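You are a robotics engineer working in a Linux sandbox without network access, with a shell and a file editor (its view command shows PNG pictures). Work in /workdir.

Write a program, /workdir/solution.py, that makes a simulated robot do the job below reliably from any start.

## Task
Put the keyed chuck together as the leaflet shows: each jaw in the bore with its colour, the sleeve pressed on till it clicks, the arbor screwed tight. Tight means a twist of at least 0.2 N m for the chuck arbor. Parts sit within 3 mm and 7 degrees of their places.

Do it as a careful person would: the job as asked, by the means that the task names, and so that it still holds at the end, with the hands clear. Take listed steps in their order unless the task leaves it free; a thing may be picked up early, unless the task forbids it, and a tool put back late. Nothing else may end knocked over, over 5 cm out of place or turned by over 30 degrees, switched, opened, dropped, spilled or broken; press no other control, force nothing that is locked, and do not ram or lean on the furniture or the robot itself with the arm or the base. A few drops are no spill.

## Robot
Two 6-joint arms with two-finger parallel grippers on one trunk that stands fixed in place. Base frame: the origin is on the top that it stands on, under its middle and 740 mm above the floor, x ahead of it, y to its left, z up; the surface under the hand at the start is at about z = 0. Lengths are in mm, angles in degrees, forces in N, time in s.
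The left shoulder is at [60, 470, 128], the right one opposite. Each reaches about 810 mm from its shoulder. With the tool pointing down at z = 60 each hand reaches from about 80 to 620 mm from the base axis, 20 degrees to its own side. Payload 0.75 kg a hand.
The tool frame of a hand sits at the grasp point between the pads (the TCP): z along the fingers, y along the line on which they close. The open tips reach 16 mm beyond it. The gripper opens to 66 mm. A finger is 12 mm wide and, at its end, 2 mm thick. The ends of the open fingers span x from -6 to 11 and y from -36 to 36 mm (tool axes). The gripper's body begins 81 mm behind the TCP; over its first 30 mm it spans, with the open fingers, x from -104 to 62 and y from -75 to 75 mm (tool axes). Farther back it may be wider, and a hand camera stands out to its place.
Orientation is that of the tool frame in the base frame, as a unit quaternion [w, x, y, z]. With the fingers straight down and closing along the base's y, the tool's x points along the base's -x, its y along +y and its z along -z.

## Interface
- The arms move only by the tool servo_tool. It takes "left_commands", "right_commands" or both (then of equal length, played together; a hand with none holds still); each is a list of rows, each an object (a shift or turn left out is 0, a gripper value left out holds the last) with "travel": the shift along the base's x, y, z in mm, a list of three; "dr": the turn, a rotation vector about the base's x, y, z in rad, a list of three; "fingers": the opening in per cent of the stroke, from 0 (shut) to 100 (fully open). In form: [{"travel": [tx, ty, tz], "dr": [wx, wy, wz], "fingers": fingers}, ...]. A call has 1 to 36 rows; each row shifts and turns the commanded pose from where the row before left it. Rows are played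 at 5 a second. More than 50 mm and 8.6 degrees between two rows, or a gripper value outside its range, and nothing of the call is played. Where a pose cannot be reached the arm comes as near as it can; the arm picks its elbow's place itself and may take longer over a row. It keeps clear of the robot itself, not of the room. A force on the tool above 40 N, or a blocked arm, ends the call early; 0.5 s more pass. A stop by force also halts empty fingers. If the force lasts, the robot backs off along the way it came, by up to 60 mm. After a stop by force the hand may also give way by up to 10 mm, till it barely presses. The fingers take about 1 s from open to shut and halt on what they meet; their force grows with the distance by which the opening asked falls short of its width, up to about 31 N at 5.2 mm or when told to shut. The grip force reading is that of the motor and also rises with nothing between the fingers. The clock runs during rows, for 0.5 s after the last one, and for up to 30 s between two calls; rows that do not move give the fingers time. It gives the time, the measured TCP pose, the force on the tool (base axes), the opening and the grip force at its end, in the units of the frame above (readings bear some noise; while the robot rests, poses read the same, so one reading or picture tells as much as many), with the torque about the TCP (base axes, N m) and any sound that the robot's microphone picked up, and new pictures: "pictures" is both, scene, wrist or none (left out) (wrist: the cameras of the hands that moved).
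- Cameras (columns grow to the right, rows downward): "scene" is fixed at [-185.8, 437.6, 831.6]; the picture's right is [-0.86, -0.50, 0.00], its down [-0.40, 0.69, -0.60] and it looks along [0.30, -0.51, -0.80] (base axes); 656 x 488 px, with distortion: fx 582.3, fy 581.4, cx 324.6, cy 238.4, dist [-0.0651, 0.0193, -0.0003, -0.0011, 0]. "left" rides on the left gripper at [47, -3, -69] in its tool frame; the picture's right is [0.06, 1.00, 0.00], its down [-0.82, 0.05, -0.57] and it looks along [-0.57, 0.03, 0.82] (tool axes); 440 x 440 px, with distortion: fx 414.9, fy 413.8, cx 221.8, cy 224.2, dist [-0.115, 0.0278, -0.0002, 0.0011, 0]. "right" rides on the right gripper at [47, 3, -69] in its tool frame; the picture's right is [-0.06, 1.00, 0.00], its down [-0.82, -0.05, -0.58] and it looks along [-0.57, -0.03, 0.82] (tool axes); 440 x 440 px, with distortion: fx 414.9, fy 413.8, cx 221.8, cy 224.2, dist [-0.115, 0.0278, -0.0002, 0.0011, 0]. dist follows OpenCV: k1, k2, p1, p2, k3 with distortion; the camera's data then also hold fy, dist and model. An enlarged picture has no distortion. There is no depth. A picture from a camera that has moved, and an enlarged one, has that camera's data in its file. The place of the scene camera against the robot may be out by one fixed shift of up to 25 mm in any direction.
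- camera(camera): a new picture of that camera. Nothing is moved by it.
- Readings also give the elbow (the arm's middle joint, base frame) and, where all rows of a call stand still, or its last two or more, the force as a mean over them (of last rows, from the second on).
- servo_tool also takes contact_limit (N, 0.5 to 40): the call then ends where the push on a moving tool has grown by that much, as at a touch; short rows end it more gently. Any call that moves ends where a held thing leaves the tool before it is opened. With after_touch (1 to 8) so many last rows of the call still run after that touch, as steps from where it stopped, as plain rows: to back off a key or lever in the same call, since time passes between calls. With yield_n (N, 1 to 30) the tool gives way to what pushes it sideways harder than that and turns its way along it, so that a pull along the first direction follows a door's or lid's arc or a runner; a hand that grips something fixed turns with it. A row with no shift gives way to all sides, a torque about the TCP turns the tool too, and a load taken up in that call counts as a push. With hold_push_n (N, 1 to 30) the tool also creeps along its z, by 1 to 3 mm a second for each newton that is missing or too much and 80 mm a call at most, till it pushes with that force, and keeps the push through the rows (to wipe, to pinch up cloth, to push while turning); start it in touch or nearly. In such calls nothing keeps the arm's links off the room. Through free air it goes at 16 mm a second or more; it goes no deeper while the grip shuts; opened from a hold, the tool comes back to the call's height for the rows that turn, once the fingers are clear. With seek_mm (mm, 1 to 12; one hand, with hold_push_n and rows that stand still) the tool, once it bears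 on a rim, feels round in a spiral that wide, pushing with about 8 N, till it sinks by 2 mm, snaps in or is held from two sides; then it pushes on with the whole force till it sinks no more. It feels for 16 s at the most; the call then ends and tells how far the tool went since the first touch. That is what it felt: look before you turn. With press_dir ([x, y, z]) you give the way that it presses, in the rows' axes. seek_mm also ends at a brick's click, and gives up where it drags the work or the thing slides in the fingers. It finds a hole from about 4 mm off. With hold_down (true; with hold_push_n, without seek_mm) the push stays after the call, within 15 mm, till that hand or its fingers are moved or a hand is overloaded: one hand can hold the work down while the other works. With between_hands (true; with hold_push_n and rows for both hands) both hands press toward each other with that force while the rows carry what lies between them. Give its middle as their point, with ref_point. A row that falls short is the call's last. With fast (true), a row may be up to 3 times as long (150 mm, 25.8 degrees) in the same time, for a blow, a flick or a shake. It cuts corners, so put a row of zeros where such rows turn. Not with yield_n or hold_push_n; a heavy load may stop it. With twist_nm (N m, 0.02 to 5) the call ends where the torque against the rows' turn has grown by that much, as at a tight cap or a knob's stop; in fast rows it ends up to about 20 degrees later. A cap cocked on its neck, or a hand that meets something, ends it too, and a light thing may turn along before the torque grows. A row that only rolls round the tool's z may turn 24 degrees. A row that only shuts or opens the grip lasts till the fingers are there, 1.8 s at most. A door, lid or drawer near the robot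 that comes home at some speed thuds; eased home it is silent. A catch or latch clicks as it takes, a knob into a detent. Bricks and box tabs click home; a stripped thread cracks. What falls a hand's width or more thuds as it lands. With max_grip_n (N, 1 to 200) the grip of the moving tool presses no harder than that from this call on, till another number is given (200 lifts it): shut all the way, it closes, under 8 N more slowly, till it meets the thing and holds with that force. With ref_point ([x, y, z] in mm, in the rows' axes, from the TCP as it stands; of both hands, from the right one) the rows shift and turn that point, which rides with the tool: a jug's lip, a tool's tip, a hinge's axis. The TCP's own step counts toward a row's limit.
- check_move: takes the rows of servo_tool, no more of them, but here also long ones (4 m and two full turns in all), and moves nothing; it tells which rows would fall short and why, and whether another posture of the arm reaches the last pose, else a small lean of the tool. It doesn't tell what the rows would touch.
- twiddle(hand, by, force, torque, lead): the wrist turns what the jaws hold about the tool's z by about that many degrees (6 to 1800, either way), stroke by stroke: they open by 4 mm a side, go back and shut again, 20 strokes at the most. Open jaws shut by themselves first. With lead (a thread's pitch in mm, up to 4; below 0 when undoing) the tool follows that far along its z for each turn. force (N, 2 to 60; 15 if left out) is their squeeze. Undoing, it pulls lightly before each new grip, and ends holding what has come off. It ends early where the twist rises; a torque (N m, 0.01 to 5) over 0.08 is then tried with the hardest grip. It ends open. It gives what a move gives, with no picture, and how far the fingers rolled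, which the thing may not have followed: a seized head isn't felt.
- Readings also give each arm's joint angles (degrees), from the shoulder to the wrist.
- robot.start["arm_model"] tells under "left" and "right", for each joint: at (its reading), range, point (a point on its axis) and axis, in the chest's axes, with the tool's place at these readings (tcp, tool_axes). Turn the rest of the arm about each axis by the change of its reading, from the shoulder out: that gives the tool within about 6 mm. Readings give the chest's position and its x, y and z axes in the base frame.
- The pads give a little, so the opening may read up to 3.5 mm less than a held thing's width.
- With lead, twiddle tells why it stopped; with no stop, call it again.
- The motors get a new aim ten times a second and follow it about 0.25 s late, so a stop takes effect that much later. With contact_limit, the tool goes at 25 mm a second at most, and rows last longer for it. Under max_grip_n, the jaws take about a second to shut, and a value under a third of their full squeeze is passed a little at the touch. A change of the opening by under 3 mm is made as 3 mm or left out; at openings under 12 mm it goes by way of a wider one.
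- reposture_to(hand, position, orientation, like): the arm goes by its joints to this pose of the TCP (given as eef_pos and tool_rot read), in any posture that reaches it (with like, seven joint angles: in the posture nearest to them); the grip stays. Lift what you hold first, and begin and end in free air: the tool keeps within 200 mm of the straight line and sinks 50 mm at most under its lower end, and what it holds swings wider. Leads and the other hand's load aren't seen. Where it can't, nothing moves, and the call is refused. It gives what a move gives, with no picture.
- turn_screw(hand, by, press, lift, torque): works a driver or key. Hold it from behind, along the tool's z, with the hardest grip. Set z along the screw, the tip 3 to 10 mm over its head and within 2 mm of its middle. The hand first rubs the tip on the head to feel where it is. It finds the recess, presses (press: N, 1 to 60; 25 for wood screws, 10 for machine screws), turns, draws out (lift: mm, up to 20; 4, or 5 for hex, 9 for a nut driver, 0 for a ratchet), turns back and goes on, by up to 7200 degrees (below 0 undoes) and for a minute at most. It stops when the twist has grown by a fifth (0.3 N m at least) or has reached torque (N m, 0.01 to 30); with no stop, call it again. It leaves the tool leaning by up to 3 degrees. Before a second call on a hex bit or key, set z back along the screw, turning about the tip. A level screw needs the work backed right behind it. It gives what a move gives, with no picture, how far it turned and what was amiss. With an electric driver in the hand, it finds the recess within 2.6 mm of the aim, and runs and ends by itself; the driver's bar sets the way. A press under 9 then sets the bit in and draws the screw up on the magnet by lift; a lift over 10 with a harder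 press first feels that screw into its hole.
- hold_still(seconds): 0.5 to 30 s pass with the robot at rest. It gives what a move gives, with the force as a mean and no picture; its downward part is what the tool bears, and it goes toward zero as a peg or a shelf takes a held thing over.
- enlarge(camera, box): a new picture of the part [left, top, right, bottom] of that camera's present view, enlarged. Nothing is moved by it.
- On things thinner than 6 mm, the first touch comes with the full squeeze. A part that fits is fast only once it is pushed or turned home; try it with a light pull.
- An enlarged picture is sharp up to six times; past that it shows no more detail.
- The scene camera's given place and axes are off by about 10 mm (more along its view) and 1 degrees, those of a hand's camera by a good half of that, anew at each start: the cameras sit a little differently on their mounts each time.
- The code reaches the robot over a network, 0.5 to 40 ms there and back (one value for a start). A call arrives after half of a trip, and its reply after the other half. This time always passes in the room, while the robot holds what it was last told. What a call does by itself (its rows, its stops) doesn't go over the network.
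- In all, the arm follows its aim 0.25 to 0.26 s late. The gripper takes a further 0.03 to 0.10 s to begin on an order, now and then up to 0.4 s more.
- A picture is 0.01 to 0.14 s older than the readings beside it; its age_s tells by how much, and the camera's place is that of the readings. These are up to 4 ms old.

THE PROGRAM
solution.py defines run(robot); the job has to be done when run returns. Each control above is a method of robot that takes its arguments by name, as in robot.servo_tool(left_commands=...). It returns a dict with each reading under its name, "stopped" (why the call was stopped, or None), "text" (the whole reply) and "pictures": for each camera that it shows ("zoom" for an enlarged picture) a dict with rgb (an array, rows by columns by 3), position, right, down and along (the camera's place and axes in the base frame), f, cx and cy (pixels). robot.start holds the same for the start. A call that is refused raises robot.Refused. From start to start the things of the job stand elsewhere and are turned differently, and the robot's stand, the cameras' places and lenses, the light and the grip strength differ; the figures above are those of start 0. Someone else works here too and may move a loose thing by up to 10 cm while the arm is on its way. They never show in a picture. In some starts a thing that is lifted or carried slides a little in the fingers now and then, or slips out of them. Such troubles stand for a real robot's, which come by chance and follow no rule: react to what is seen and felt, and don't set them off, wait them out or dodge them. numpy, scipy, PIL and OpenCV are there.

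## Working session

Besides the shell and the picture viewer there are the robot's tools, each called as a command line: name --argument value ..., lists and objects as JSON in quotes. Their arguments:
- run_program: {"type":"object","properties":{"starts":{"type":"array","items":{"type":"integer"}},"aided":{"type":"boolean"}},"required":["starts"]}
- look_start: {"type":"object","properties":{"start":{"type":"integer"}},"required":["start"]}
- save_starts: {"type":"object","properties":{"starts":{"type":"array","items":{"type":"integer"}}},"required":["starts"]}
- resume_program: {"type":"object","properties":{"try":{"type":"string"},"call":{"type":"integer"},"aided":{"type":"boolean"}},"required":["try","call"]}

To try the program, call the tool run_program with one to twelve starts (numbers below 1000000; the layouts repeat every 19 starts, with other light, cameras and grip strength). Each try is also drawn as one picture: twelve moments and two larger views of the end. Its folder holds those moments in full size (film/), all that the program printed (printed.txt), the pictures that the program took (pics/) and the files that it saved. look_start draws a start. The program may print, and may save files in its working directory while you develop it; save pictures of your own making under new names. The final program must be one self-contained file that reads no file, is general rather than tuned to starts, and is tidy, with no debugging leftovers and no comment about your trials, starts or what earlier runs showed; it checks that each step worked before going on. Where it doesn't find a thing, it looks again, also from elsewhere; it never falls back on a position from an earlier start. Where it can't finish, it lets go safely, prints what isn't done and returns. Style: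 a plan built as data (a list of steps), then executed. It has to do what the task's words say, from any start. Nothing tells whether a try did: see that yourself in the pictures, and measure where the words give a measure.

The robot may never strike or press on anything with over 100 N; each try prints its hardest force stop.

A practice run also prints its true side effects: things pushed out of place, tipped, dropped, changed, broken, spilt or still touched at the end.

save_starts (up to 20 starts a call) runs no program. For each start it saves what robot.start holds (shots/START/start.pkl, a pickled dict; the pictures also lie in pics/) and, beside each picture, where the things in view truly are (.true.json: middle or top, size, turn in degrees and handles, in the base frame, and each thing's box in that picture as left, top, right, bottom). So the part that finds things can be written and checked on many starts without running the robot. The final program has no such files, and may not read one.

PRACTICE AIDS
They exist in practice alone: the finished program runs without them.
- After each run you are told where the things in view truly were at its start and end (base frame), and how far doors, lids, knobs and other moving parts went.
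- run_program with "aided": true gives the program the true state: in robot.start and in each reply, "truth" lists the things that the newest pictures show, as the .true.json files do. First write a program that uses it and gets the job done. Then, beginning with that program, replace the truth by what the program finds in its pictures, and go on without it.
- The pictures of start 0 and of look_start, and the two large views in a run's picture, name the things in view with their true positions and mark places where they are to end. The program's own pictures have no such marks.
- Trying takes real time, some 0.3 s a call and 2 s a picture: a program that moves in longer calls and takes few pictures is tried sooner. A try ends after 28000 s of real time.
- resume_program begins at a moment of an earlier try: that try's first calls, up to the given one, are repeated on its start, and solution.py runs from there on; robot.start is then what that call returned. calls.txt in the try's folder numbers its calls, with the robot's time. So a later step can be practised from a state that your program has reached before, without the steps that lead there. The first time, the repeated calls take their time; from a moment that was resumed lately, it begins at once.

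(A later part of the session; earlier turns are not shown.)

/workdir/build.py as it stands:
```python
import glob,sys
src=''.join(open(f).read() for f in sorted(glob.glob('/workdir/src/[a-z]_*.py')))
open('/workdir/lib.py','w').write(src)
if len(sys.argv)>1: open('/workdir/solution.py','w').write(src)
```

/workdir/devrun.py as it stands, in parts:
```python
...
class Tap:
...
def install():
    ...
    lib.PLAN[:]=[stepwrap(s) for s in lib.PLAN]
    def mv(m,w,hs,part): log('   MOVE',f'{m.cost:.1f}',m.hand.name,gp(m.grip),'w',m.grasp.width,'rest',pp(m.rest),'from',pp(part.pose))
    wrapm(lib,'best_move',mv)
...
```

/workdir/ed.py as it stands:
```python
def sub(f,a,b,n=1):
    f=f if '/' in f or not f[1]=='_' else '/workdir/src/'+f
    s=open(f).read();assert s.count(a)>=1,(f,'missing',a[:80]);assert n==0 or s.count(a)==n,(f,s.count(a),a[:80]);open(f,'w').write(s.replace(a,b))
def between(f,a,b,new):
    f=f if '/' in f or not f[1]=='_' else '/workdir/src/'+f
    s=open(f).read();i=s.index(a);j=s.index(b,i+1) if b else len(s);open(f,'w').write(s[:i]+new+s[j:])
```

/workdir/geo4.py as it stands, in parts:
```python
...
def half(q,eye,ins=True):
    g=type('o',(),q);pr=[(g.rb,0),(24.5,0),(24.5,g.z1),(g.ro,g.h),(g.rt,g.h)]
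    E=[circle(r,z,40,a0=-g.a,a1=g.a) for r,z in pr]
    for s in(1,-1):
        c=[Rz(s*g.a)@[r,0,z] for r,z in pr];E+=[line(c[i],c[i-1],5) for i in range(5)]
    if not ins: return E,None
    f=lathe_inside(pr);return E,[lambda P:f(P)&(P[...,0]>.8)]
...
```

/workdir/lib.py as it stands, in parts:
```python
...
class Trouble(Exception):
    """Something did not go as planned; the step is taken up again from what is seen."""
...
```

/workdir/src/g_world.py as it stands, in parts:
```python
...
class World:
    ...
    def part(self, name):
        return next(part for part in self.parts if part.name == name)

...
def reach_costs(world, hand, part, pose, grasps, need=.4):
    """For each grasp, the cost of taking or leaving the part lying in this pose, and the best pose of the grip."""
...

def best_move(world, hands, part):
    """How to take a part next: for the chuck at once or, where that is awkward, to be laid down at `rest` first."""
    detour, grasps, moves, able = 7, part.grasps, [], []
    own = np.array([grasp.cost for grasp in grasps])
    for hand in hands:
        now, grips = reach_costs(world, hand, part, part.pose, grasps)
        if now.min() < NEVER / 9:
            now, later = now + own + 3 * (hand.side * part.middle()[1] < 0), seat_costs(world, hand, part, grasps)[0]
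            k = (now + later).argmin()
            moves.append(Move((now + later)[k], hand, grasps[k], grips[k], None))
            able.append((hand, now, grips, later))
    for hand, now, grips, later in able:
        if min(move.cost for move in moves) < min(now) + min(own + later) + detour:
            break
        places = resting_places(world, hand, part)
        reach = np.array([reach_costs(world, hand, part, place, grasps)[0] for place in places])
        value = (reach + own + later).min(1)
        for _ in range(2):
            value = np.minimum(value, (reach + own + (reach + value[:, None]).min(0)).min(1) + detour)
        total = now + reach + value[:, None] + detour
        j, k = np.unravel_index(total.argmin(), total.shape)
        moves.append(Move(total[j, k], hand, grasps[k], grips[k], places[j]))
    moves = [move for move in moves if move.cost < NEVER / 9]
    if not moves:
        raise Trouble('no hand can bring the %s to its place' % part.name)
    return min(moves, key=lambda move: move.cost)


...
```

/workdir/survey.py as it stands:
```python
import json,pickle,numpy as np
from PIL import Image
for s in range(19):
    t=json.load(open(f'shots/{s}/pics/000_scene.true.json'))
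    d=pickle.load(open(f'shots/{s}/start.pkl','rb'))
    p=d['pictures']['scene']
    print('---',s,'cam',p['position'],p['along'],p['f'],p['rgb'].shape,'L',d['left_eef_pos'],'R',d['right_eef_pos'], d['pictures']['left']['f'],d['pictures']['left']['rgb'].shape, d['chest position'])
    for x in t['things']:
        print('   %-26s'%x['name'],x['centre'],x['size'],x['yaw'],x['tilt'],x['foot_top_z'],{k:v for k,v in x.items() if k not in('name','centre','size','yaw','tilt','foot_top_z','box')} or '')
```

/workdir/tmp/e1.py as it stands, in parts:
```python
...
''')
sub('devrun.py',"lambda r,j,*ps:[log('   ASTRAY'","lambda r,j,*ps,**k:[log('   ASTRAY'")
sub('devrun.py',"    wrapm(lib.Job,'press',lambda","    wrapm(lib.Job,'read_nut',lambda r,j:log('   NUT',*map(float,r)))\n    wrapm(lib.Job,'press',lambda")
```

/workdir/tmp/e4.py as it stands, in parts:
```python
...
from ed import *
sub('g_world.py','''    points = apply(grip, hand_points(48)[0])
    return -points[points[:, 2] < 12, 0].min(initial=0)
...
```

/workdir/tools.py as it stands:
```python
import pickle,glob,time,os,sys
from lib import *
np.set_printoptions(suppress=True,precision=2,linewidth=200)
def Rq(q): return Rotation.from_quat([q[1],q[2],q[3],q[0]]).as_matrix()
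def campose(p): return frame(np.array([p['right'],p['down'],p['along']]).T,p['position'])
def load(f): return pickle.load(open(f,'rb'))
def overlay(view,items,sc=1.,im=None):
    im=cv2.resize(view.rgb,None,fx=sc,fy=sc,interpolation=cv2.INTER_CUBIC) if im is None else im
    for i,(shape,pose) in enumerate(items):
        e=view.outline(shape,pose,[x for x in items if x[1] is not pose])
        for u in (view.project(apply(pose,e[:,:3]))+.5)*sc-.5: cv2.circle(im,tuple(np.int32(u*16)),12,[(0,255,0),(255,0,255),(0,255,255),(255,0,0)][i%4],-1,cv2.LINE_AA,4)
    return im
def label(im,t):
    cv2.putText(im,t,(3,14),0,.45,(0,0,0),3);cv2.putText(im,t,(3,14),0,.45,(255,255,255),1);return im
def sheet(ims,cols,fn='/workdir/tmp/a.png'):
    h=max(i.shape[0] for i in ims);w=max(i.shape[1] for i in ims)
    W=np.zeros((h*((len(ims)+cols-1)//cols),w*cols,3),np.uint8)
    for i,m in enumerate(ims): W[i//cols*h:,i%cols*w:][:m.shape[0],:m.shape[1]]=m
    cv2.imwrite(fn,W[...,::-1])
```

```bash
cd /workdir; time ./pp half | cut -c1-170
```

```text
0 | nut30 | fir 16l w4 r4.9 l14 REST t0, 5l w49 r2.2 l30>30 | sec 24l w4 r5.3 l32 REST t0, 9l w49 r1.6 l30>30
1 | nut0 | fir 18l w4 r2.3 l7 REST t0, 6l w49 r2.2 l30>30 | sec 20l w4 r2.9 l18 REST t0, 8l w49 r2.1 l37>38
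2 | nut0 | fir 10l w49 r1.6 l23>23 | sec 17l w4 r1.8 l12 REST t0, 4l w49 r2.8 l15>15
3 | nut45 | fir 6l w49 r2.1 l30>30 | sec 22l w4 r1.2 l31 REST t0, 7l w49 r2.2 l30>30
4 | nut0 | fir 3l w49 r3.5 l0>0 | sec 6l w49 r2.4 l22>23
5 | nut0 | fir 4l w49 r1.5 l12>23 | sec 5l w49 r2.6 l15>15
6 | nut-15 | fir 13l w49 r0.8 l51>38 | sec 6l w49 r2.3 l37>38
7 | nut45 | fir 19l w4 r1.4 l21 REST t0, 6l w49 r2.2 l30>30 | sec 22l w4 r2.4 l30 REST t0, 8l w49 r2.1 l37>38
8 | nut0 | fir 12l w49 r0.5 l15>15 | sec 20l w4 r2.2 l7 REST t0, 7l w49 r2.8 l15>15
9 | nut30 | fir 15l w4 r4.9 l29 REST t90, 5l w49 r9.6 l52>38 | sec 5l w49 r1.5 l23>23
10 | nut0 | fir 9l w49 r2.5 l7>8 | sec 32l w10 r2.6 l47 REST t90, 17l w4 r12.9 l15 REST t90, 8l w49 r11.2 l53>38
11 | nut0 | fir 16l w4 r2.9 l11 REST t0, 3l w49 r2.2 l15>15 | sec 19l w4 r2.9 l34 REST t0, 5l w49 r2.8 l15>15
12 | nut0 | fir 5l w49 r2.7 l10>30 | sec NONE 500002
14 | nut0 | fir 5l w49 r2.5 l20>23 | sec 17l w4 r3.2 l19 REST t0, 4l w49 r2.2 l15>15
15 | nut-30 | fir 19l w4 r1.7 l12 REST t0, 6l w49 r2.2 l30>30 | sec 20l w4 r7.1 l15 REST t0, 8l w49 r2.2 l30>30
16 | nut-15 | fir 10l w49 r1.7 l30>30 | sec 4l w49 r5.1 l30>30
17 | nut30 | fir 5l w49 r1.5 l22>23 | sec 22l w4 r1.4 l31 REST t0, 7l w49 r2.2 l30>30
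18 | nut0 | fir 18l w4 r5.6 l25 REST t0, 5l w49 r1.7 l23>23 | sec 18l w4 r2.3 l7 REST t0, 7l w49 r2.2 l30>30
real	2m59.474s
user	5m22.782s
sys	0m0.959s
```

```bash
cd /workdir; cat plan19.py; grep "MOVE" runs/048_start12/out.txt | sed -n 4,7p | cut -c1-200; python survey.py 2>/dev/null | grep -A12 '^12' | head -14 | cut -c1-200
```

```text
from rescan import *
def make(n):
    run=os.path.basename((glob.glob(f'runs/04[45]_start{n}') or glob.glob(f'runs/043_start{n}') or glob.glob(f'runs/041_start{n}'))[0])
    job=ck(run);w=job.world
    if n==18: w.part('arbor').pose=shift(229.8,-199.7,10.5)@turn(Z,178)@turn(Y,32)
    if n==5: w.part('arbor').pose=shift(193.3,-183.9,11.2)@turn(Z,19)@turn(Y,30)
    if n==1: w.parts[3].pose=shift(175.4,238.5,9)@turn(Z,-96)
    for k in list(w.fixed):
        if k=='leaflet': w.fixed[k]=LEAFLET,w.fixed[k][1]
    for p in w.parts:
        p.seat=p.on_body=None
        if p.pose is not None: p.pose=w.grounded(p,p.pose)
    return job
def plan(job,p):
    w=job.world;out=[]
    for _ in range(4):
        try: m=best_move(w,job.hands.values(),p)
        except Trouble: out.append('NONE %.0f'%min(m.cost for m in takings(w,job.hands.values(),p)));return ' '.join(out),free_seats(w,p)[0]
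        c,[(seat,spin)]=seat_costs(w,m.hand,p,[m.grasp]);g=w.body@seat@spin@m.grasp.pose
        out.append(f"{m.cost:.0f}{m.hand.name[0]} w{m.grasp.width:.0f} r{w.hand_room(m.grip[None],opening(m.grasp.width),p)[0]:.1f} l{angle(m.grip[:3,2],-Z):.0f}"+(f">{angle(g[:3,2],-Z):.0f}" if m.rest is None else f' REST t{angle(m.rest[:3,2],Z):.0f},'))
        if m.rest is None: break
        p.pose=m.rest
    return ' '.join(out),seat
if __name__=='__main__':
  for n in map(int,sys.argv[2:]):
    job=make(n);w=job.world;out=[f'{n}']
    for p in w.parts:
        seat=free_seats(w,p)[0]
        if p.kind in sys.argv[1] and p.pose is not None:
            if p.name[:5]=='first': choose_nut_seats(w,job.hands);out.append(f'nut{heading(p.seats[0][:3,0]):.0f}')
            t,seat=plan(job,p);out.append(p.name[:3]+' '+t)
        p.seat=p.on_body=seat;p.pose=w.body@seat
    print(' | '.join(out),flush=True)
[186 418s]    MOVE 3.5 left [133.7 285.4  31.6] lean11@60 y16 w 49 rest None from [133.6 277.7  15.1] t38@96 x112
[219 485s]    MOVE 4.6 left [ 90.  169.5  28.4] lean23@-23 y67 w 49 rest None from [ 85.1 171.6   9. ] t0@-97 x-23
[288 647s]    MOVE 0.7 right [ 174.5 -120.9   43.6] lean15@-92 y-2 w 55 rest None from [ 174.5 -118.6    8.9] t0@55 x-2
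[343 743s]    MOVE 3.0 right [ 117.6 -224.4   34.4] lean8@-9 y81 w 32 rest None from [ 115.7 -224.1   17. ] t0@59 x-29
```

```bash
cd /workdir; cat > tmp/e5.py <<'EOF'
import sys; sys.path.insert(0,'/workdir')
from ed import *
sub('g_world.py','def best_move(world, hands, part):','def best_move(world, hands, part, need=.4):')
sub('g_world.py','now, grips = reach_costs(world, hand, part, part.pose, grasps)','now, grips = reach_costs(world, hand, part, part.pose, grasps, need)')
sub('g_world.py','''    if not moves:
        raise Trouble('no hand can bring the %s to its place' % part.name)
    return min(moves, key=lambda move: move.cost)
''','''    if not moves and need < 0:
        raise Trouble('no hand can bring the %s to its place' % part.name)
    return min(moves, key=lambda move: move.cost) if moves else best_move(world, hands, part, -1.2)
''')
sub('devrun.py','def mv(m,w,hs,part):','def mv(m,w,hs,part,*a):')
EOF
python tmp/e5.py; python build.py
cat > n <<'EOF'
#!/bin/bash
# n RUN : nut summary
for d in runs/$1*; do echo "== $d"; awk '/STEP closing/{f=1} /STEP sleeve/{f=0} f' $d/out.txt | grep 'ASTRAY second\|NUT\|TROUBLE' | sed 's/ASTRAY second nut half.*true/true/; s/^\[[0-9 s]*\] *//; s/ 67\. *\]/]/g; s/ t0//g' | paste - - | cut -c1-150 | head -${H:-8}; done
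EOF
chmod +x n
```

```text
(no output)
```

run_program --starts '[38,46,50,51,52,55,56,57]' --aided true

```text
start 38: the program ran to its end; ended at 767 s after 284 calls; force stops 0; side effects: none; picture: runs/050_start38/film.png
truly, at the start (base frame, mm): chuck body on its stand middle [135.0, 22.0, 50.0], turned 128.0 degrees; red chuck jaw middle [205.0, 283.0, 36.0], turned -95.0 degrees; yellow chuck jaw middle [200.0, 228.0, 36.0], turned -95.0 degrees; blue chuck jaw middle [194.0, 173.0, 36.0], turned -95.0 degrees; split nut half middle [52.0, 167.0, 14.0], turned 13.0 degrees; split nut half middle [223.0, 325.0, 11.0], turned 131.0 degrees; back ring middle [87.0, -223.0, 20.0], turned -89.0 degrees; knurled sleeve middle [47.0, -125.0, 28.0], turned -100.0 degrees; chuck arbor middle [184.0, -288.0, 16.0], turned -89.0 degrees; chuck leaflet middle [388.0, 28.0, 133.0], turned -94.0 degrees; jaw board middle [155.0, 232.0, 16.0], turned -95.0 degrees; sleeve board middle [126.0, -175.0, 13.0], turned -89.0 degrees
truly, at the end (base frame, mm): chuck body on its stand middle [135.0, 22.0, 50.0], turned 128.0 degrees; red chuck jaw middle [125.0, 14.0, 56.0], turned 12.0 degrees; yellow chuck jaw middle [147.0, 18.0, 56.0], turned 156.0 degrees; blue chuck jaw middle [133.0, 35.0, 56.0], turned 5.0 degrees; split nut half middle [46.0, 162.0, 13.0], turned 13.0 degrees; split nut half middle [147.0, 17.0, 67.0], turned -21.0 degrees; back ring middle [87.0, -223.0, 20.0], turned -89.0 degrees; knurled sleeve middle [47.0, -125.0, 28.0], turned -100.0 degrees; chuck arbor middle [184.0, -288.0, 16.0], turned -89.0 degrees; jaw board middle [152.0, 225.0, 16.0], turned -96.0 degrees; sleeve board middle [126.0, -175.0, 13.0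], turned -89.0 degrees
first nut half: the first nut half cannot be fitted as it is held
second nut half: no hand can bring the second nut half to its place
second nut half: no hand can bring the second nut half to its place
second nut half: no hand can bring the second nut half to its place
second nut half: no hand can bring the second nut half to its place
second nut half: no hand can bring the second nut half to its place
second nut half: no hand can bring the second nut half to its place
second nut half: no hand can bring the second nut half to its place
not done: second nut half, closing of the nut, sleeve, click of the sleeve, back ring, arbor, tightening of the arbor

start 46: the program ran to its end; ended at 1179 s after 536 calls; force stops 0; side effects: none; picture: runs/050_start46/film.png
truly, at the start (base frame, mm): chuck body on its stand middle [147.0, 43.0, 50.0], turned -147.0 degrees; red chuck jaw middle [211.0, 294.0, 36.0], turned -92.0 degrees; yellow chuck jaw middle [210.0, 239.0, 36.0], turned -92.0 degrees; blue chuck jaw middle [208.0, 184.0, 36.0], turned -92.0 degrees; split nut half middle [77.0, 292.0, 14.0], turned 22.0 degrees; split nut half middle [160.0, 288.0, 14.0], turned -108.0 degrees; back ring middle [100.0, -249.0, 20.0], turned -94.0 degrees; knurled sleeve middle [178.0, -149.0, 28.0], turned 154.0 degrees; chuck arbor middle [42.0, -318.0, 13.0], turned 30.0 degrees; chuck leaflet middle [408.0, -48.0, 133.0], turned -82.0 degrees; jaw board middle [165.0, 240.0, 16.0], turned -92.0 degrees; sleeve board middle [143.0, -203.0, 13.0], turned -94.0 degrees
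truly, at the end (base frame, mm): chuck body on its stand middle [197.0, -1.0, 50.0], turned -144.0 degrees; yellow chuck jaw middle [202.0, 10.0, 56.0], turned 94.0 degrees; blue chuck jaw middle [184.0, -2.0, 56.0], turned 1.0 degrees; split nut half middle [206.0, 6.0, 67.0], turned 38.0 degrees; split nut half middle [186.0, -8.0, 67.0], turned -144.0 degrees; back ring middle [197.0, -1.0, 99.0], turned -56.0 degrees; knurled sleeve middle [197.0, -1.0, 76.0], turned 171.0 degrees; chuck arbor middle [197.0, -1.0, 120.0], turned -38.0 degrees; jaw board middle [164.0, 241.0, 16.0], turned -92.0 degrees; sleeve board middle [143.0, -203.0, 13.0], turned -94.0 degrees; chuck leaflet middle [408.0, -48.0, 133.0], turned -82.0 degrees
the chuck is assembled

start 50: the program ran to its end; ended at 1236 s after 562 calls; force stops 0; side effects: none; picture: runs/050_start50/film.png
truly, at the start (base frame, mm): chuck body on its stand middle [188.0, 10.0, 50.0], turned -9.0 degrees; red chuck jaw middle [210.0, 253.0, 36.0], turned -83.0 degrees; yellow chuck jaw middle [217.0, 198.0, 36.0], turned -83.0 degrees; blue chuck jaw middle [223.0, 143.0, 36.0], turned -83.0 degrees; split nut half middle [98.0, 167.0, 14.0], turned -23.0 degrees; split nut half middle [131.0, 289.0, 11.0], turned 112.0 degrees; back ring middle [116.0, -224.0, 20.0], turned -92.0 degrees; knurled sleeve middle [175.0, -118.0, 28.0], turned 173.0 degrees; chuck arbor middle [216.0, -288.0, 14.0], turned -97.0 degrees; chuck leaflet middle [401.0, -13.0, 133.0], turned -92.0 degrees; jaw board middle [172.0, 193.0, 16.0], turned -83.0 degrees; sleeve board middle [158.0, -178.0, 13.0], turned -92.0 degrees
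truly, at the end (base frame, mm): chuck body on its stand middle [188.0, 10.0, 50.0], turned -9.0 degrees; red chuck jaw middle [190.0, 23.0, 56.0], turned -95.0 degrees; blue chuck jaw middle [197.0, 2.0, 56.0], turned 154.0 degrees; split nut half middle [200.0, 8.0, 67.0], turned -8.0 degrees; split nut half middle [175.0, 13.0, 67.0], turned 171.0 degrees; back ring middle [188.0, 10.0, 98.0], turned -84.0 degrees; knurled sleeve middle [188.0, 10.0, 76.0], turned -77.0 degrees; chuck arbor middle [188.0, 10.0, 120.0], turned -122.0 degrees; jaw board middle [172.0, 193.0, 16.0], turned -83.0 degrees; sleeve board middle [157.0, -178.0, 13.0], turned -92.0 degrees
the chuck is assembled

start 51: the program ran to its end; ended at 1297 s after 597 calls; force stops 1, the hardest at 46 N; side effects: none; picture: runs/050_start51/film.png
truly, at the start (base frame, mm): chuck body on its stand middle [163.0, 1.0, 50.0], turned -157.0 degrees; red chuck jaw middle [168.0, 278.0, 36.0], turned -83.0 degrees; yellow chuck jaw middle [175.0, 223.0, 36.0], turned -83.0 degrees; blue chuck jaw middle [181.0, 169.0, 36.0], turned -83.0 degrees; split nut half middle [109.0, 293.0, 14.0], turned -148.0 degrees; split nut half middle [80.0, 203.0, 14.0], turned -47.0 degrees; back ring middle [39.0, -267.0, 20.0], turned -77.0 degrees; knurled sleeve middle [81.0, -167.0, 28.0], turned -170.0 degrees; chuck arbor middle [117.0, -281.0, 22.0], turned -159.0 degrees; chuck leaflet middle [379.0, 44.0, 133.0], turned -86.0 degrees; jaw board middle [130.0, 218.0, 16.0], turned -83.0 degrees; sleeve board middle [67.0, -211.0, 13.0], turned -77.0 degrees
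truly, at the end (base frame, mm): chuck body on its stand middle [175.0, -17.0, 50.0], turned 177.0 degrees; yellow chuck jaw middle [187.0, -11.0, 56.0], turned 126.0 degrees; blue chuck jaw middle [165.0, -10.0, 56.0], turned 174.0 degrees; split nut half middle [163.0, -15.0, 67.0], turned 175.0 degrees; split nut half middle [188.0, -17.0, 67.0], turned -3.0 degrees; back ring middle [176.0, -16.0, 99.0], turned -93.0 degrees; knurled sleeve middle [175.0, -17.0, 76.0], turned -179.0 degrees; chuck arbor middle [175.0, -17.0, 120.0], turned -74.0 degrees; jaw board middle [130.0, 218.0, 16.0], turned -83.0 degrees; sleeve board middle [67.0, -211.0, 13.0], turned -77.0 degrees; chuck leaflet middle [380.0, 44.0, 133.0], turned -86.0 degrees
tightening of the arbor: the right arm was stopped: stopped in row 3 (right hand): the force on the tool passed its limit at 46 N (the readings are from after the stop); the commanded pose is now the measured one
the chuck is assembled

start 52: the program ran to its end; ended at 1187 s after 528 calls; force stops 0; side effects: none; picture: runs/050_start52/film.png
truly, at the start (base frame, mm): chuck body on its stand middle [186.0, 7.0, 50.0], turned 79.0 degrees; red chuck jaw middle [211.0, 252.0, 36.0], turned -110.0 degrees; yellow chuck jaw middle [192.0, 200.0, 36.0], turned -110.0 degrees; blue chuck jaw middle [173.0, 149.0, 36.0], turned -110.0 degrees; split nut half middle [216.0, 297.0, 12.0], turned 83.0 degrees; split nut half middle [80.0, 296.0, 13.0], turned -109.0 degrees; back ring middle [119.0, -232.0, 20.0], turned -93.0 degrees; knurled sleeve middle [68.0, -165.0, 28.0], turned 10.0 degrees; chuck arbor middle [171.0, -270.0, 22.0], turned 105.0 degrees; chuck leaflet middle [398.0, 72.0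, 133.0], turned -93.0 degrees; sleeve board middle [161.0, -186.0, 13.0], turned -93.0 degrees; jaw board middle [150.0, 216.0, 16.0], turned -110.0 degrees
truly, at the end (base frame, mm): chuck body on its stand middle [185.0, 7.0, 50.0], turned 78.0 degrees; back ring middle [185.0, 7.0, 99.0], turned -75.0 degrees; knurled sleeve middle [185.0, 7.0, 76.0], turned 27.0 degrees; chuck arbor middle [185.0, 7.0, 120.0], turned -110.0 degrees; jaw board middle [149.0, 216.0, 16.0], turned -110.0 degrees; sleeve board middle [161.0, -186.0, 13.0], turned -93.0 degrees; chuck leaflet middle [398.0, 72.0, 133.0], turned -93.0 degrees
the chuck is assembled

start 55: the program ran to its end; ended at 898 s after 433 calls; force stops 0; side effects: none; picture: runs/050_start55/film.png
truly, at the start (base frame, mm): chuck body on its stand middle [139.0, -25.0, 50.0], turned -43.0 degrees; red chuck jaw middle [129.0, 236.0, 36.0], turned -96.0 degrees; yellow chuck jaw middle [123.0, 181.0, 36.0], turned -96.0 degrees; blue chuck jaw middle [117.0, 127.0, 36.0], turned -96.0 degrees; split nut half middle [-4.0, 255.0, 14.0], turned -151.0 degrees; split nut half middle [173.0, 292.0, 5.0], turned -102.0 degrees; back ring middle [75.0, -302.0, 20.0], turned -76.0 degrees; knurled sleeve middle [106.0, -207.0, 28.0], turned 134.0 degrees; chuck arbor middle [151.0, -358.0, 13.0], turned -14.0 degrees; chuck leaflet middle [356.0, -94.0, 133.0], turned -95.0 degrees; sleeve board middle [102.0, -246.0, 13.0], turned -76.0 degrees
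truly, at the end (base frame, mm): chuck body on its stand middle [139.0, -25.0, 50.0], turned -43.0 degrees; red chuck jaw middle [147.0, -15.0, 56.0], turned -132.0 degrees; yellow chuck jaw middle [126.0, -22.0, 56.0], turned -81.0 degrees; split nut half middle [129.0, -17.0, 67.0], turned 143.0 degrees; split nut half middle [148.0, -32.0, 67.0], turned -39.0 degrees; back ring middle [139.0, -25.0, 99.0], turned -69.0 degrees; knurled sleeve middle [139.0, -25.0, 76.0], turned 179.0 degrees; chuck arbor middle [151.0, -358.0, 13.0], turned 24.0 degrees; sleeve board middle [102.0, -246.0, 13.0], turned -76.0 degrees; jaw board middle [77.0, 187.0, 16.0], turned -96.0 degrees; chuck leaflet middle [356.0, -94.0, 133.0], turned -95.0 degrees
arbor: the right arm was stopped: out of reach
arbor: no free way for the right arm
arbor: the right arm was stopped: out of reach
arbor: no free way for the right arm
arbor: no free way for the right arm
arbor: no free way for the right arm
arbor: no free way for the right arm
not done: arbor, tightening of the arbor

start 56: the program ran to its end; ended at 1263 s after 554 calls; force stops 0; side effects: none; picture: runs/050_start56/film.png
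truly, at the start (base frame, mm): chuck body on its stand middle [142.0, 23.0, 50.0], turned -114.0 degrees; red chuck jaw middle [206.0, 285.0, 36.0], turned -92.0 degrees; yellow chuck jaw middle [204.0, 230.0, 36.0], turned -92.0 degrees; blue chuck jaw middle [202.0, 175.0, 36.0], turned -92.0 degrees; split nut half middle [149.0, 195.0, 14.0], turned 50.0 degrees; split nut half middle [90.0, 132.0, 12.0], turned 112.0 degrees; back ring middle [105.0, -233.0, 20.0], turned -90.0 degrees; knurled sleeve middle [158.0, -101.0, 28.0], turned 172.0 degrees; chuck arbor middle [211.0, -200.0, 39.0], turned -64.0 degrees; chuck leaflet middle [405.0, 58.0, 133.0], turned -91.0 degrees; jaw board middle [159.0, 231.0, 16.0], turned -92.0 degrees; sleeve board middle [144.0, -185.0, 13.0], turned -90.0 degrees
truly, at the end (base frame, mm): chuck body on its stand middle [142.0, 23.0, 50.0], turned -114.0 degrees; back ring middle [141.0, 23.0, 99.0], turned -95.0 degrees; knurled sleeve middle [142.0, 23.0, 76.0], turned -132.0 degrees; chuck arbor middle [142.0, 23.0, 120.0], turned -82.0 degrees; jaw board middle [159.0, 231.0, 16.0], turned -92.0 degrees; sleeve board middle [144.0, -185.0, 13.0], turned -90.0 degrees; chuck leaflet middle [405.0, 58.0, 133.0], turned -91.0 degrees
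the chuck is assembled

start 57: the program ran to its end; ended at 1161 s after 517 calls; force stops 0; side effects: none; picture: runs/050_start57/film.png
truly, at the start (base frame, mm): chuck body on its stand middle [135.0, 22.0, 50.0], turned 128.0 degrees; red chuck jaw middle [205.0, 283.0, 36.0], turned -95.0 degrees; yellow chuck jaw middle [200.0, 228.0, 36.0], turned -95.0 degrees; blue chuck jaw middle [194.0, 173.0, 36.0], turned -95.0 degrees; split nut half middle [52.0, 167.0, 14.0], turned 13.0 degrees; split nut half middle [223.0, 325.0, 11.0], turned 131.0 degrees; back ring middle [87.0, -223.0, 20.0], turned -89.0 degrees; knurled sleeve middle [47.0, -125.0, 28.0], turned -100.0 degrees; chuck arbor middle [184.0, -288.0, 16.0], turned -89.0 degrees; chuck leaflet middle [388.0, 28.0, 133.0], turned -94.0 degrees; sleeve board middle [126.0, -175.0, 13.0], turned -89.0 degrees; jaw board middle [155.0, 232.0, 16.0], turned -95.0 degrees
truly, at the end (base frame, mm): chuck body on its stand middle [135.0, 22.0, 50.0], turned 128.0 degrees; back ring middle [135.0, 22.0, 99.0], turned -99.0 degrees; knurled sleeve middle [135.0, 22.0, 76.0], turned -99.0 degrees; chuck arbor middle [135.0, 22.0, 120.0], turned -53.0 degrees; jaw board middle [153.0, 228.0, 16.0], turned -96.0 degrees; sleeve board middle [126.0, -175.0, 13.0], turned -89.0 degrees
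the chuck is assembled
```

```bash
cd /workdir; d=runs/050_start38; awk '/STEP first/{f=1} f' $d/out.txt | grep 'STEP\|MOVE\|ASTRAY\|squeezed\|TROUBLE\|!!\|nut yaw\|set_down\|put_away\|found\|settle\|fit pick' | cut -c1-190 | head -48
```

```text
[171 376s] STEP first nut half real472
[171 376s]    nut yaw 30.00
[175 385s]    found HALF 0.76 [224. 328.  11.] t25;
[175 385s]    found HALF 0.76 [224. 328.  11.] t25;
[175 385s]    MOVE 9.0 left [234.3 324.6  27.6] lean22@16 y38 w 49 rest None from [232.  317.1  10.1] t25@75 x133
[178 397s]    fit pick HALF v[65] sh0.83 p0.51 n162 d[-0.1 -1.  -0.6] r[ 0.4  0.1 -0.1]
[179 399s]    settle [ 0.6 -0.9  1.1] -> [ 0.6 -0.9  1.1] 0.3deg in 0
[188 412s]    settle [-2.3 -1.  -2.9] -> [-1.  -0.2 -1.2] 1.4deg in 8
[189 413s]    squeezed 46.80 10.20 [231.2 318.5  26.1] lean23@10 y39 q [ 29.   3. 133.  17.  63. -34.]
[191 415s] TROUBLE the first nut half cannot be fitted as it is held
[192 417s] put_away left cpu121
[192 417s] set_down left  cpu121
[195 424s]    settle [-0.1  1.1 -1.2] -> [ 0.1 -0.8  1.6] 0.4deg in 1
[201 434s] STEP first nut half real522
[201 434s]    nut yaw 30.00
[206 443s]    found HALF 0.43 [209. 382.   5.] t1;
[206 443s]    found HALF 0.64 [212. 380.   4.] t0; 0.33 [198. 382.   5.] t1;
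[206 443s]    MOVE 6.4 left [208.8 376.3  18.4] lean23@49 y139 w 49 rest None from [203.4 370.2  -0.1] t0@95 x49
[209 454s]    fit pick HALF v[70] sh0.87 p0.98 n174 d[ 0.7  0.9 -0.3] r[ 0.  0. -0.]
[211 458s]    settle [ 1.6 -1.   1.4] -> [-0.7  0.4 -2.5] 0.7deg in 1
[212 460s]    settle [0.4 0.5 0.1] -> [0.4 0.5 0.1] 0.4deg in 0
[213 462s]    squeezed 47.60 9.50 [209.2 376.7  17.9] lean23@48 y139 q [  9.  -8. 150.  25.  54.  41.]
[219 475s]    settle [-0.6 -0.9  0.6] -> [-0.6 -0.9  0.6] 0.5deg in 0
[222 480s]    settle [ 0.5  1.4 -3. ] -> [ 0.4 -0.3 -1.2] 0.2deg in 1
[227 487s]    settle [ 0.7 -0.5 -1.2] -> [0.  0.1 1.9] 0.3deg in 4
[232 495s]    settle [-0.2 -1.8  1.1] -> [-0.3  0.6  0.3] 0.4deg in 2
[240 509s]    ASTRAY first nut half 1.11 0.94 [-0.3  0.4 60.8] t1@-27 x-150 true [165.1 -16.1  13. ] y-115 t26 [-11.3  -6.4  67. ] y-149 t0
[240 509s] STEP second nut half real607
[244 522s]    found HALF 0.49 [ 48. 161.  11.] t19;
[244 522s]    found HALF 0.69 [ 47. 161.  11.] t26; 0.13 [ 56. 157.  11.] t25;
[244 522s] TROUBLE no hand can bring the second nut half to its place
[246 550s] STEP second nut half real703
[250 559s]    found HALF 0.65 [ 47. 161.  11.] t26;
[250 559s]    found HALF 0.63 [ 47. 161.  11.] t27; 0.26 [ 43. 166.   9.] t14;
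[250 559s] TROUBLE no hand can bring the second nut half to its place
[252 587s] STEP second nut half real787
[256 594s]    found HALF 0.68 [ 48. 161.  12.] t26;
[256 594s]    found HALF 0.68 [ 48. 161.  12.] t26; 0.34 [ 44. 168.  11.] t26;
[256 594s] TROUBLE no hand can bring the second nut half to its place
[258 622s] STEP second nut half real871
[262 630s]    found HALF 0.68 [ 47. 161.  12.] t26;
[262 630s]    found HALF 0.65 [ 47. 161.  12.] t27;
[262 630s] TROUBLE no hand can bring the second nut half to its place
[264 657s] STEP second nut half real944
[268 665s]    found HALF 0.45 [ 49. 162.  13.] t27;
[268 665s]    found HALF 0.50 [ 47. 161.  10.] t25; 0.18 [ 52. 167.  14.] t25;
[268 665s] TROUBLE no hand can bring the second nut half to its place
[270 692s] STEP second nut half real1001
```

```bash
cd /workdir; d=runs/050_start55; awk '/STEP arbor/{f=1} f' $d/out.txt | grep 'STEP\|MOVE\|ASTRAY\|squeezed\|TROUBLE\|!!\|set_down\|put_away\|found\|settle\|fit pick' | cut -c1-290 | head -30; d=runs/050_start51; echo; awk '/STEP tightening/{f=1} f' $d/out.txt | grep -v 'fit see_body\|fit inspect\|cpu'| cut -c1-200 | head -70
```

```text
[373 762s] STEP arbor real888
[377 771s]    found ARBOR 0.73 [ 156. -359.   13.] t90;
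[377 771s]    MOVE 7.8 right [ 153.4 -358.2   23.5] lean38@-14 y-104 w 26 rest None from [ 124.2 -350.7   12.8] t90@-14 x75
[378 780s]   !!  right hand out of reach, approached as far as the arm can: row 35 (row 35: the arm would meet the robot's body; short by 7.0 mm and 0.0 degrees)
[378 780s] TROUBLE the right arm was stopped: out of reach
[380 782s] STEP arbor real903
[384 793s]    found ARBOR 0.73 [ 156. -359.   13.] t90;
[384 793s]    MOVE 10.4 right [ 154.7 -358.3   22.3] lean45@-14 y76 w 26 rest None from [ 124.1 -350.4   12.8] t90@-14 x67
[384 793s] TROUBLE no free way for the right arm
[386 797s] STEP arbor real919
[390 805s]    found ARBOR 0.69 [ 156. -359.   13.] t90;
[390 805s]    MOVE 10.1 right [ 149.1 -354.6   26.1] lean25@8 y-105 w 26 rest None from [ 124.4 -350.5   13. ] t90@-15 x62
[391 810s]   !!  right hand out of reach, approached as far as the arm can: row 9 (row 9: the arm would meet the robot's body; short by 5.0 mm and 0.0 degrees)
[391 810s] TROUBLE the right arm was stopped: out of reach
[393 811s] STEP arbor real931
[397 819s]    found ARBOR 0.72 [ 157. -359.   13.] t90;
[397 819s]    MOVE 10.4 right [ 155.2 -358.4   22.3] lean45@-15 y75 w 26 rest None from [ 124.6 -350.4   13. ] t90@-15 x52
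[397 819s] TROUBLE no free way for the right arm
[399 824s] STEP arbor real948
[403 832s]    found ARBOR 0.69 [ 156. -359.   12.] t91;
[403 832s]    MOVE 10.6 right [ 154.7 -358.9   22.2] lean46@-15 y75 w 26 rest None from [ 124.  -350.6   13.4] t91@-15 x26
[403 832s] TROUBLE no free way for the right arm
[405 837s] STEP arbor real964
[409 845s]    found ARBOR 0.64 [ 156. -359.   13.] t90;
[409 845s]    MOVE 10.3 right [ 155.  -358.4   22.5] lean45@-14 y76 w 26 rest None from [ 124.4 -350.5   13. ] t90@-14 x71
[409 845s] TROUBLE no free way for the right arm
[411 849s] STEP arbor real978
[415 857s]    found ARBOR 0.69 [ 156. -359.   13.] t90;
[415 857s]    MOVE 10.3 right [ 154.8 -358.7   22.3] lean45@-14 y76 w 26 rest None from [ 124.2 -350.9   12.8] t90@-14 x78
[418 865s]    fit pick ARBOR v[130] sh0.66 p0.99 n209 d[-0.  -0.3  0.3] r[ 0.2  0.8 -0.4]

[404 839s] STEP tightening of the arbor real962
[404 839s] CHECKPOINT 404
[408 848s]    ASTRAY arbor 7.26 0.14 [ 0.4 -0.5 94. ] t0@-98 x-0 true [  0.9  -0.4 127. ] y-178 t0
[408 848s]    orbit right [169.8   3.9 127.2] lean25@28 y118 .. [167.6  -1.5 127.2] lean25@-72 y18
[413 859s]    settle [-1.1  0.1  4.1] -> [ 0.2 -0.4 -0.6] 0.4deg in 1
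[413 859s]    settle [ 0.2 -0.5 -0.6] -> [ 0.2 -0.5 -0.6] 0.4deg in 0
[414 860s]    squeezed 24.40 33.80 [170.7   4.2 126.8] lean25@28 y118 q [ 70.  43.  47.  17. 109.  43.]
[420 874s]    settle [ 0.4  1.  -2.9] -> [0.3 0.6 0. ] 0.5deg in 3
[421 875s]    squeezed 24.80 32.90 [170.    3.7 126.7] lean25@27 y117 q [ 70.  42.  48.  17. 108.  43.]
[425 886s]    settle [-0.2  1.5 -2. ] -> [-0.3 -0.  -1.3] 0.5deg in 1
[426 888s]    squeezed 24.80 33.00 [170.3   4.  127.9] lean25@27 y118 q [ 70.  42.  48.  17. 108.  43.]
[430 902s]    settle [-1.1 -1.4  1.3] -> [ 0.8 -0.4  0.9] 0.7deg in 1
[431 903s]    squeezed 24.40 32.90 [169.2   3.6 122.4] lean26@28 y117 q [ 70.  43.  48.  17. 109.  43.]
[435 914s]    fit screw ARBOR v[129] sh0.72 p0.96 n144 d[-0.2 -0.3  0.1] r[-0.  -0.1 -0. ]
[436 915s]    settle [ 1.4  0.7 -0.4] -> [-0.1 -0.8 -0.1] 0.7deg in 1
[437 916s]    squeezed 24.80 32.90 [170.2   3.9 128.1] lean24@27 y117 q [ 70.  42.  48.  16. 108.  43.]
[440 928s]    settle [-0.6 -0.6  0.6] -> [-0.6 -0.6  0.6] 0.1deg in 0
[441 929s]    squeezed 24.80 33.00 [170.7   4.3 125. ] lean25@28 y118 q [ 70.  43.  47.  17. 108.  43.]
[445 940s]    settle [ 0.8  1.7 -1.4] -> [ 0.7 -0.8 -1. ] 0.7deg in 1
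[446 941s]    squeezed 24.40 32.60 [169.9   3.5 126.3] lean25@27 y117 q [ 70.  42.  49.  17. 107.  43.]
[449 951s]    settle [-0.6  0.4 -0.8] -> [-0.6  0.4 -0.8] 0.4deg in 0
[450 952s]    squeezed 24.40 32.60 [170.3   3.9 125.9] lean25@27 y117 q [ 70.  43.  48.  17. 108.  43.]
[454 964s]    settle [-1.1 -0.9 -1.5] -> [ 0.1  0.1 -0.5] 0.4deg in 1
[455 966s]    squeezed 24.80 33.10 [169.7   3.6 125.3] lean25@27 y117 q [ 70.  42.  49.  17. 108.  43.]
[459 975s]    fit screw ARBOR v[130] sh0.71 p0.96 n142 d[-0.4  0.1 -0.2] r[-0.1 -0.  -0. ]
[460 977s]    settle [1.3 2.3 2. ] -> [ 0.7 -0.4 -0.4] 0.2deg in 1
[461 978s]    squeezed 24.40 33.20 [169.1   3.7 125.1] lean25@28 y117 q [ 71.  42.  48.  17. 108.  43.]
[464 989s]    settle [-0.9 -0.7 -1. ] -> [-0.9 -0.7 -1. ] 0.2deg in 0
[465 990s]    squeezed 24.40 33.00 [171.7   4.8 124.5] lean25@27 y117 q [ 70.  43.  48.  17. 108.  43.]
[468 1000s]    settle [-0.8 -0.5  0.7] -> [-0.8 -0.5  0.7] 0.1deg in 0
[469 1001s]    squeezed 24.80 33.10 [170.    4.  123.2] lean25@28 y117 q [ 70.  43.  48.  17. 108.  43.]
[473 1013s]    settle [ 1.4  0.5 -0.8] -> [-0.2 -0.6  0.3] 0.5deg in 1
[474 1014s]    squeezed 24.80 33.10 [170.    4.  123.3] lean25@27 y118 q [ 70.  42.  49.  16. 107.  42.]
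[478 1025s]    settle [ 0.7  0.8 -3.3] -> [ 0.1 -1.  -0.8] 0.7deg in 1
[479 1026s]    squeezed 24.40 33.10 [170.2   3.8 123.9] lean25@27 y117 q [ 70.  42.  49.  17. 107.  43.]
[483 1038s]    fit screw ARBOR v[131] sh0.61 p0.93 n91 d[ 0.1  0.  -0.7] r[-0.  0.  0.]
[485 1041s]    settle [-0.8  1.8  2.6] -> [0.2 0.8 0.5] 0.4deg in 2
[486 1042s]    squeezed 24.80 33.10 [169.    3.4 122.6] lean25@27 y117 q [ 70.  42.  49.  17. 107.  43.]
[489 1052s]    settle [-0.   0.7  0.3] -> [-0.   0.7  0.3] 0.2deg in 0
[490 1053s]    squeezed 24.80 32.80 [169.    3.7 122.6] lean25@28 y117 q [ 70.  43.  49.  17. 108.  43.]
[494 1066s]    settle [ 0.6 -0.  -3. ] -> [-0.2 -1.1 -0.3] 0.5deg in 1
[495 1067s]    squeezed 24.40 33.50 [170.3   4.  122.7] lean25@27 y117 q [ 70.  42.  49.  17. 107.  43.]
[500 1080s]    settle [0.5 1.7 1.6] -> [0.3 1.1 0.8] 0.1deg in 2
[501 1081s]    squeezed 24.40 32.60 [168.8   3.4 121.5] lean25@28 y118 q [ 71.  42.  49.  17. 107.  43.]
[507 1097s]    settle [-0.   0.4 -2.5] -> [-0.   0.  -1.3] 0.3deg in 3
[508 1098s]    squeezed 24.80 33.60 [169.7   3.8 123.5] lean25@27 y118 q [ 70.  43.  48.  17. 108.  43.]
[512 1110s]    fit screw ARBOR v[132] sh0.74 p0.96 n142 d[ 0.2 -0.  -0.7] r[-0.1  0.   0. ]
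[513 1111s]    settle [0.2 0.2 3.5] -> [-0.1  0.   1.7] 0.4deg in 1
[514 1112s]    squeezed 24.80 33.30 [169.8   3.9 120.2] lean25@28 y117 q [ 70.  43.  48.  17. 108.  43.]
[517 1123s]    settle [-0.1  1.  -0.8] -> [-0.1  1.  -0.8] 0.2deg in 0
[518 1124s]    squeezed 24.40 33.00 [169.1   3.7 122.4] lean25@27 y118 q [ 70.  42.  49.  17. 107.  42.]
[522 1136s]    settle [ 1.  -0.2 -2.2] -> [-0.2 -0.1 -1.9] 0.3deg in 1
[523 1137s]    squeezed 24.80 32.70 [170.    3.9 123.1] lean25@28 y117 q [ 70.  43.  48.  16. 108.  43.]
[526 1149s]    settle [-0.3 -0.3  1.9] -> [-0.3 -0.3  1.9] 0.3deg in 0
[527 1150s]    squeezed 24.80 32.70 [170.    4.  120.4] lean25@27 y117 q [ 70.  43.  49.  17. 107.  43.]
[530 1162s]    settle [-0.4  1.   0.6] -> [-0.4  1.   0.6] 0.4deg in 0
[531 1163s]    squeezed 24.80 32.70 [169.8   3.9 119.9] lean25@27 y118 q [ 70.  43.  49.  17. 107.  42.]
[535 1176s]    fit screw ARBOR v[133] sh0.73 p0.96 n146 d[ 0.1  0.3 -0.5] r[-0.1 -0.1 -0. ]
[537 1179s]    settle [ 1.5  0.6 -3.8] -> [-0.3  0.2  1.3] 0.7deg in 2
[538 1180s]    squeezed 24.80 33.10 [170.1   3.7 119.1] lean25@27 y117 q [ 70.  42.  50.  16. 106.  43.]
[539 1182s]   !! stopped in row 4 (right hand): the torque grew by the amount asked; the commanded pose is now the measured one
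[542 1185s]    fit screw ARBOR v[134] sh0.62 p0.94 n91 d[-0.1 -0.4 -0.6] r[-0.1  0.   0. ]
[542 1185s]    settle [-1.5 -0.1  0.3] -> [-1.5 -0.1  0.3] 1.1deg in 0
[543 1186s]    squeezed 24.80 33.20 [171.2   4.4 119. ] lean25@28 y119 q [ 70.  43.  48.  16. 108.  42.]
[555 1212s]    settle [2.8 4.2 1.8] -> [-5.8  1.6 -0. ] 1.6deg in 9
[556 1213s]    squeezed 24.80 32.90 [178.4  -1.1 121.3] lean26@25 y116 q [ 69.  42.  50.  18. 107.  43.]
[564 1235s]   !! stopped in row 3 (right hand): the force on the tool passed its limit at 46 N (the readings are from after the stop); the commanded pose is now the measured one
[564 1235s] TROUBLE the right arm was stopped: stopped in row 3 (right hand): the force on the tool passed its limit at 46 N (the readings are from after the stop); the commanded pose is now the measu
[566 1236s] STEP tightening of the arbor real1156
[566 1236s] CHECKPOINT 566
```

```bash
cd /workdir; cat sends.py; python sends.py 050_start51 538 565 | cut -c1-210; d=runs/050_start51; awk '/^\[566/{f=1} f' $d/out.txt | grep -v 'fit see_body\|fit inspect\|cpu\|settle'| cut -c1-150 | head -30
```

```text
from tools import *
S=load(glob.glob('runs/'+sys.argv[1]+'*')[0]+'/sends.pkl');a,b=int(sys.argv[2]),int(sys.argv[3])
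for s in S:
    if a<=s['call']<=b: print(s['call'],s['who'][:8],'ask',(s['cmd'][-1]-s['q0']).round(2),'got',(s['q']-s['q0']).round(2),'P',s['P'][:3,3].round(1),'F',np.round(s['F'],0),len(s['cmd']))
539 screw ask [  0.62 -28.89  48.26   2.27 -56.25  87.82] got [ -2.23  -6.27  11.46   4.67 -10.44  13.91] P [171.7   1.3 115.8] F [ -8. -16.  -0.] 20
541 screw ask [  2.22   6.9  -12.22  -4.47  10.86 -13.39] got [  2.2    7.43 -13.08  -4.76  11.63 -14.3 ] P [172.1   3.9 117.5] F [-0. -1. -2.] 8
544 screw ask [  0.63 -30.25  50.55   2.32 -58.06  88.68] got [  0.38 -30.12  50.3    2.49 -59.4   87.85] P [172.1  -2.4 116. ] F [ 6. 14.  0.] 20
546 screw ask [ -0.66  29.26 -49.16  -2.41  57.63 -87.45] got [ -0.44  29.59 -48.99  -2.49  58.81 -86.28] P [168.   -0.4 115.6] F [4. 7. 6.] 20
547 settle ask [ 0.    0.   -0.77 -0.43 -0.67 -0.91] got [ 0.25 -0.26 -0.18 -0.24 -0.78 -0.49] P [167.5   2.9 117.4] F [-1. -5.  4.] 4
548 settle ask [ 0.    0.   -0.31 -0.84 -0.23 -0.47] got [ 0.26 -0.06 -0.32 -0.58 -0.31 -0.72] P [167.7   4.8 118.4] F [ -4. -12.  -0.] 4
549 settle ask [ 0.    0.    0.   -0.89  0.    0.2 ] got [ 0.26  0.03 -0.08 -0.79  0.06  0.42] P [168.    4.5 117.9] F [-3. -6.  1.] 4
550 settle ask [ 0.    0.    0.   -0.72  0.    0.  ] got [ 0.17 -0.08  0.06 -0.51 -0.06 -0.13] P [168.1   4.3 117.8] F [ -9. -17.  -3.] 4
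551 settle ask [ 0.    0.    0.   -0.64  0.    0.  ] got [-0.86 -0.08 -0.07 -1.06 -0.46 -1.47] P [178.9   3.2 117.4] F [ -3. -12.  -3.] 4
552 settle ask [0.   0.   0.42 2.48 0.26 1.11] got [-0.93 -0.01 -0.06  2.01 -0.16  0.72] P [180.7   4.2 119.3] F [ 2. -2. -2.] 5
553 settle ask [0.   0.   1.12 2.77 0.   0.14] got [-0.78  0.03  1.28  2.4  -0.36 -0.09] P [178.8   2.5 115.7] F [ 3. -6. -2.] 5
554 settle ask [ 1.33  0.   -0.49 -0.97  0.66  0.44] got [ 0.66 -0.16 -0.15 -1.12  0.4   0.29] P [176.5   1.8 117. ] F [ 5. -1. -2.] 4
555 settle ask [0.   0.   0.21 1.76 0.   0.  ] got [-0.42  0.11 -0.03  1.11  0.12 -0.07] P [176.6   1.9 117.4] F [9. 2. 1.] 4
557 screw ask [  2.2  -29.25  48.83   0.92 -57.73  87.46] got [  3.39 -29.3   48.63  -0.9  -59.82  87.74] P [165.9   0.2 116.3] F [10. 12. -0.] 20
559 screw ask [ -3.06  29.45 -49.05  -0.59  58.88 -89.32] got [ -0.59  29.29 -49.27   0.72  59.54 -87.44] P [146.    7.8 121.8] F [ -6. -25.  -4.] 20
560 settle ask [-2.47  0.    0.56 -1.37 -0.79 -1.69] got [ 0.01 -0.06 -0.19 -0.07 -0.17 -0.7 ] P [146.4   8.9 122.8] F [-14. -25.  -0.] 6
561 settle ask [-2.48  0.    0.84 -1.29 -0.7  -1.09] got [-0.02 -0.43  0.63 -0.08 -0.78 -0.04] P [146.7   9.4 122.9] F [-14.  -4.  12.] 6
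562 settle ask [-2.48  0.    0.9  -1.23 -0.57 -1.14] got [-0.75 -0.69  0.48 -0.62 -0.48 -0.33] P [154.7   7.7 125.6] F [-23. -23.  14.] 6
563 settle ask [-2.01  0.    1.66  0.   -1.28 -1.07] got [-2.66 -0.61 -0.12  0.31  0.06 -0.05] P [175.9   3.3 131.6] F [-20. -16.  25.] 6
564 settle ask [ 0.    0.    3.12  1.18 -2.45 -1.34] got [ 1.12 -0.78  1.23  0.8  -0.03  0.99] P [162.9   2.6 133.7] F [ -9. -10.   2.] 5
565 recover ask [0. 0. 0. 0. 0. 0.] got [-0.02  0.02  0.07 -0.04  0.16 -0.02] P [206.8 407.7 261.2] F [0. 0. 0.] 1
[566 1236s] STEP tightening of the arbor real1156
[566 1236s] CHECKPOINT 566
[569 1241s]    find_body 135 0.74 [178.3 -15.7   0.7] t1@-4 x177
[569 1241s]    surprise 53.27
[569 1241s]    new place 4 [178.3 -15.7   0.7] t1@-4 x177
[571 1244s]    ASTRAY arbor 0.62 0.15 [-0.1 -0.3 86.3] t0@-39 x0 true [  0.   0. 120.] y109 t0
[571 1244s]    orbit right [181.9 -13.1 119.5] lean25@42 y-48 .. [179.9 -19.4 119.5] lean25@-78 y-168
[574 1255s]    find_body 137 None
[580 1267s]    squeezed 24.40 32.90 [179.7 -13.2 118.9] lean25@42 y-48 q [  71.   40.   53.   11.  109. -152.]
[581 1268s]   !! stopped in row 3 (right hand): the torque grew by the amount asked; the commanded pose is now the measured one
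[584 1270s]    fit screw ARBOR v[139] sh0.67 p0.88 n191 d[0.1 0.4 0.2] r[-0.1 -0.2  0. ]
[585 1271s]    squeezed 24.40 33.10 [180.4 -12.  118.7] lean25@43 y-47 q [  71.   41.   52.   11.  109. -153.]
[586 1272s]   !! stopped in row 3 (right hand): the torque grew by the amount asked; the commanded pose is now the measured one
[589 1278s]    screwed True
[594 1285s]    ASTRAY arbor 0.75 0.31 [ 0.3 -0.3 86.4] t0@-56 x-0 true [  0.   0. 120.] y109 t0
```

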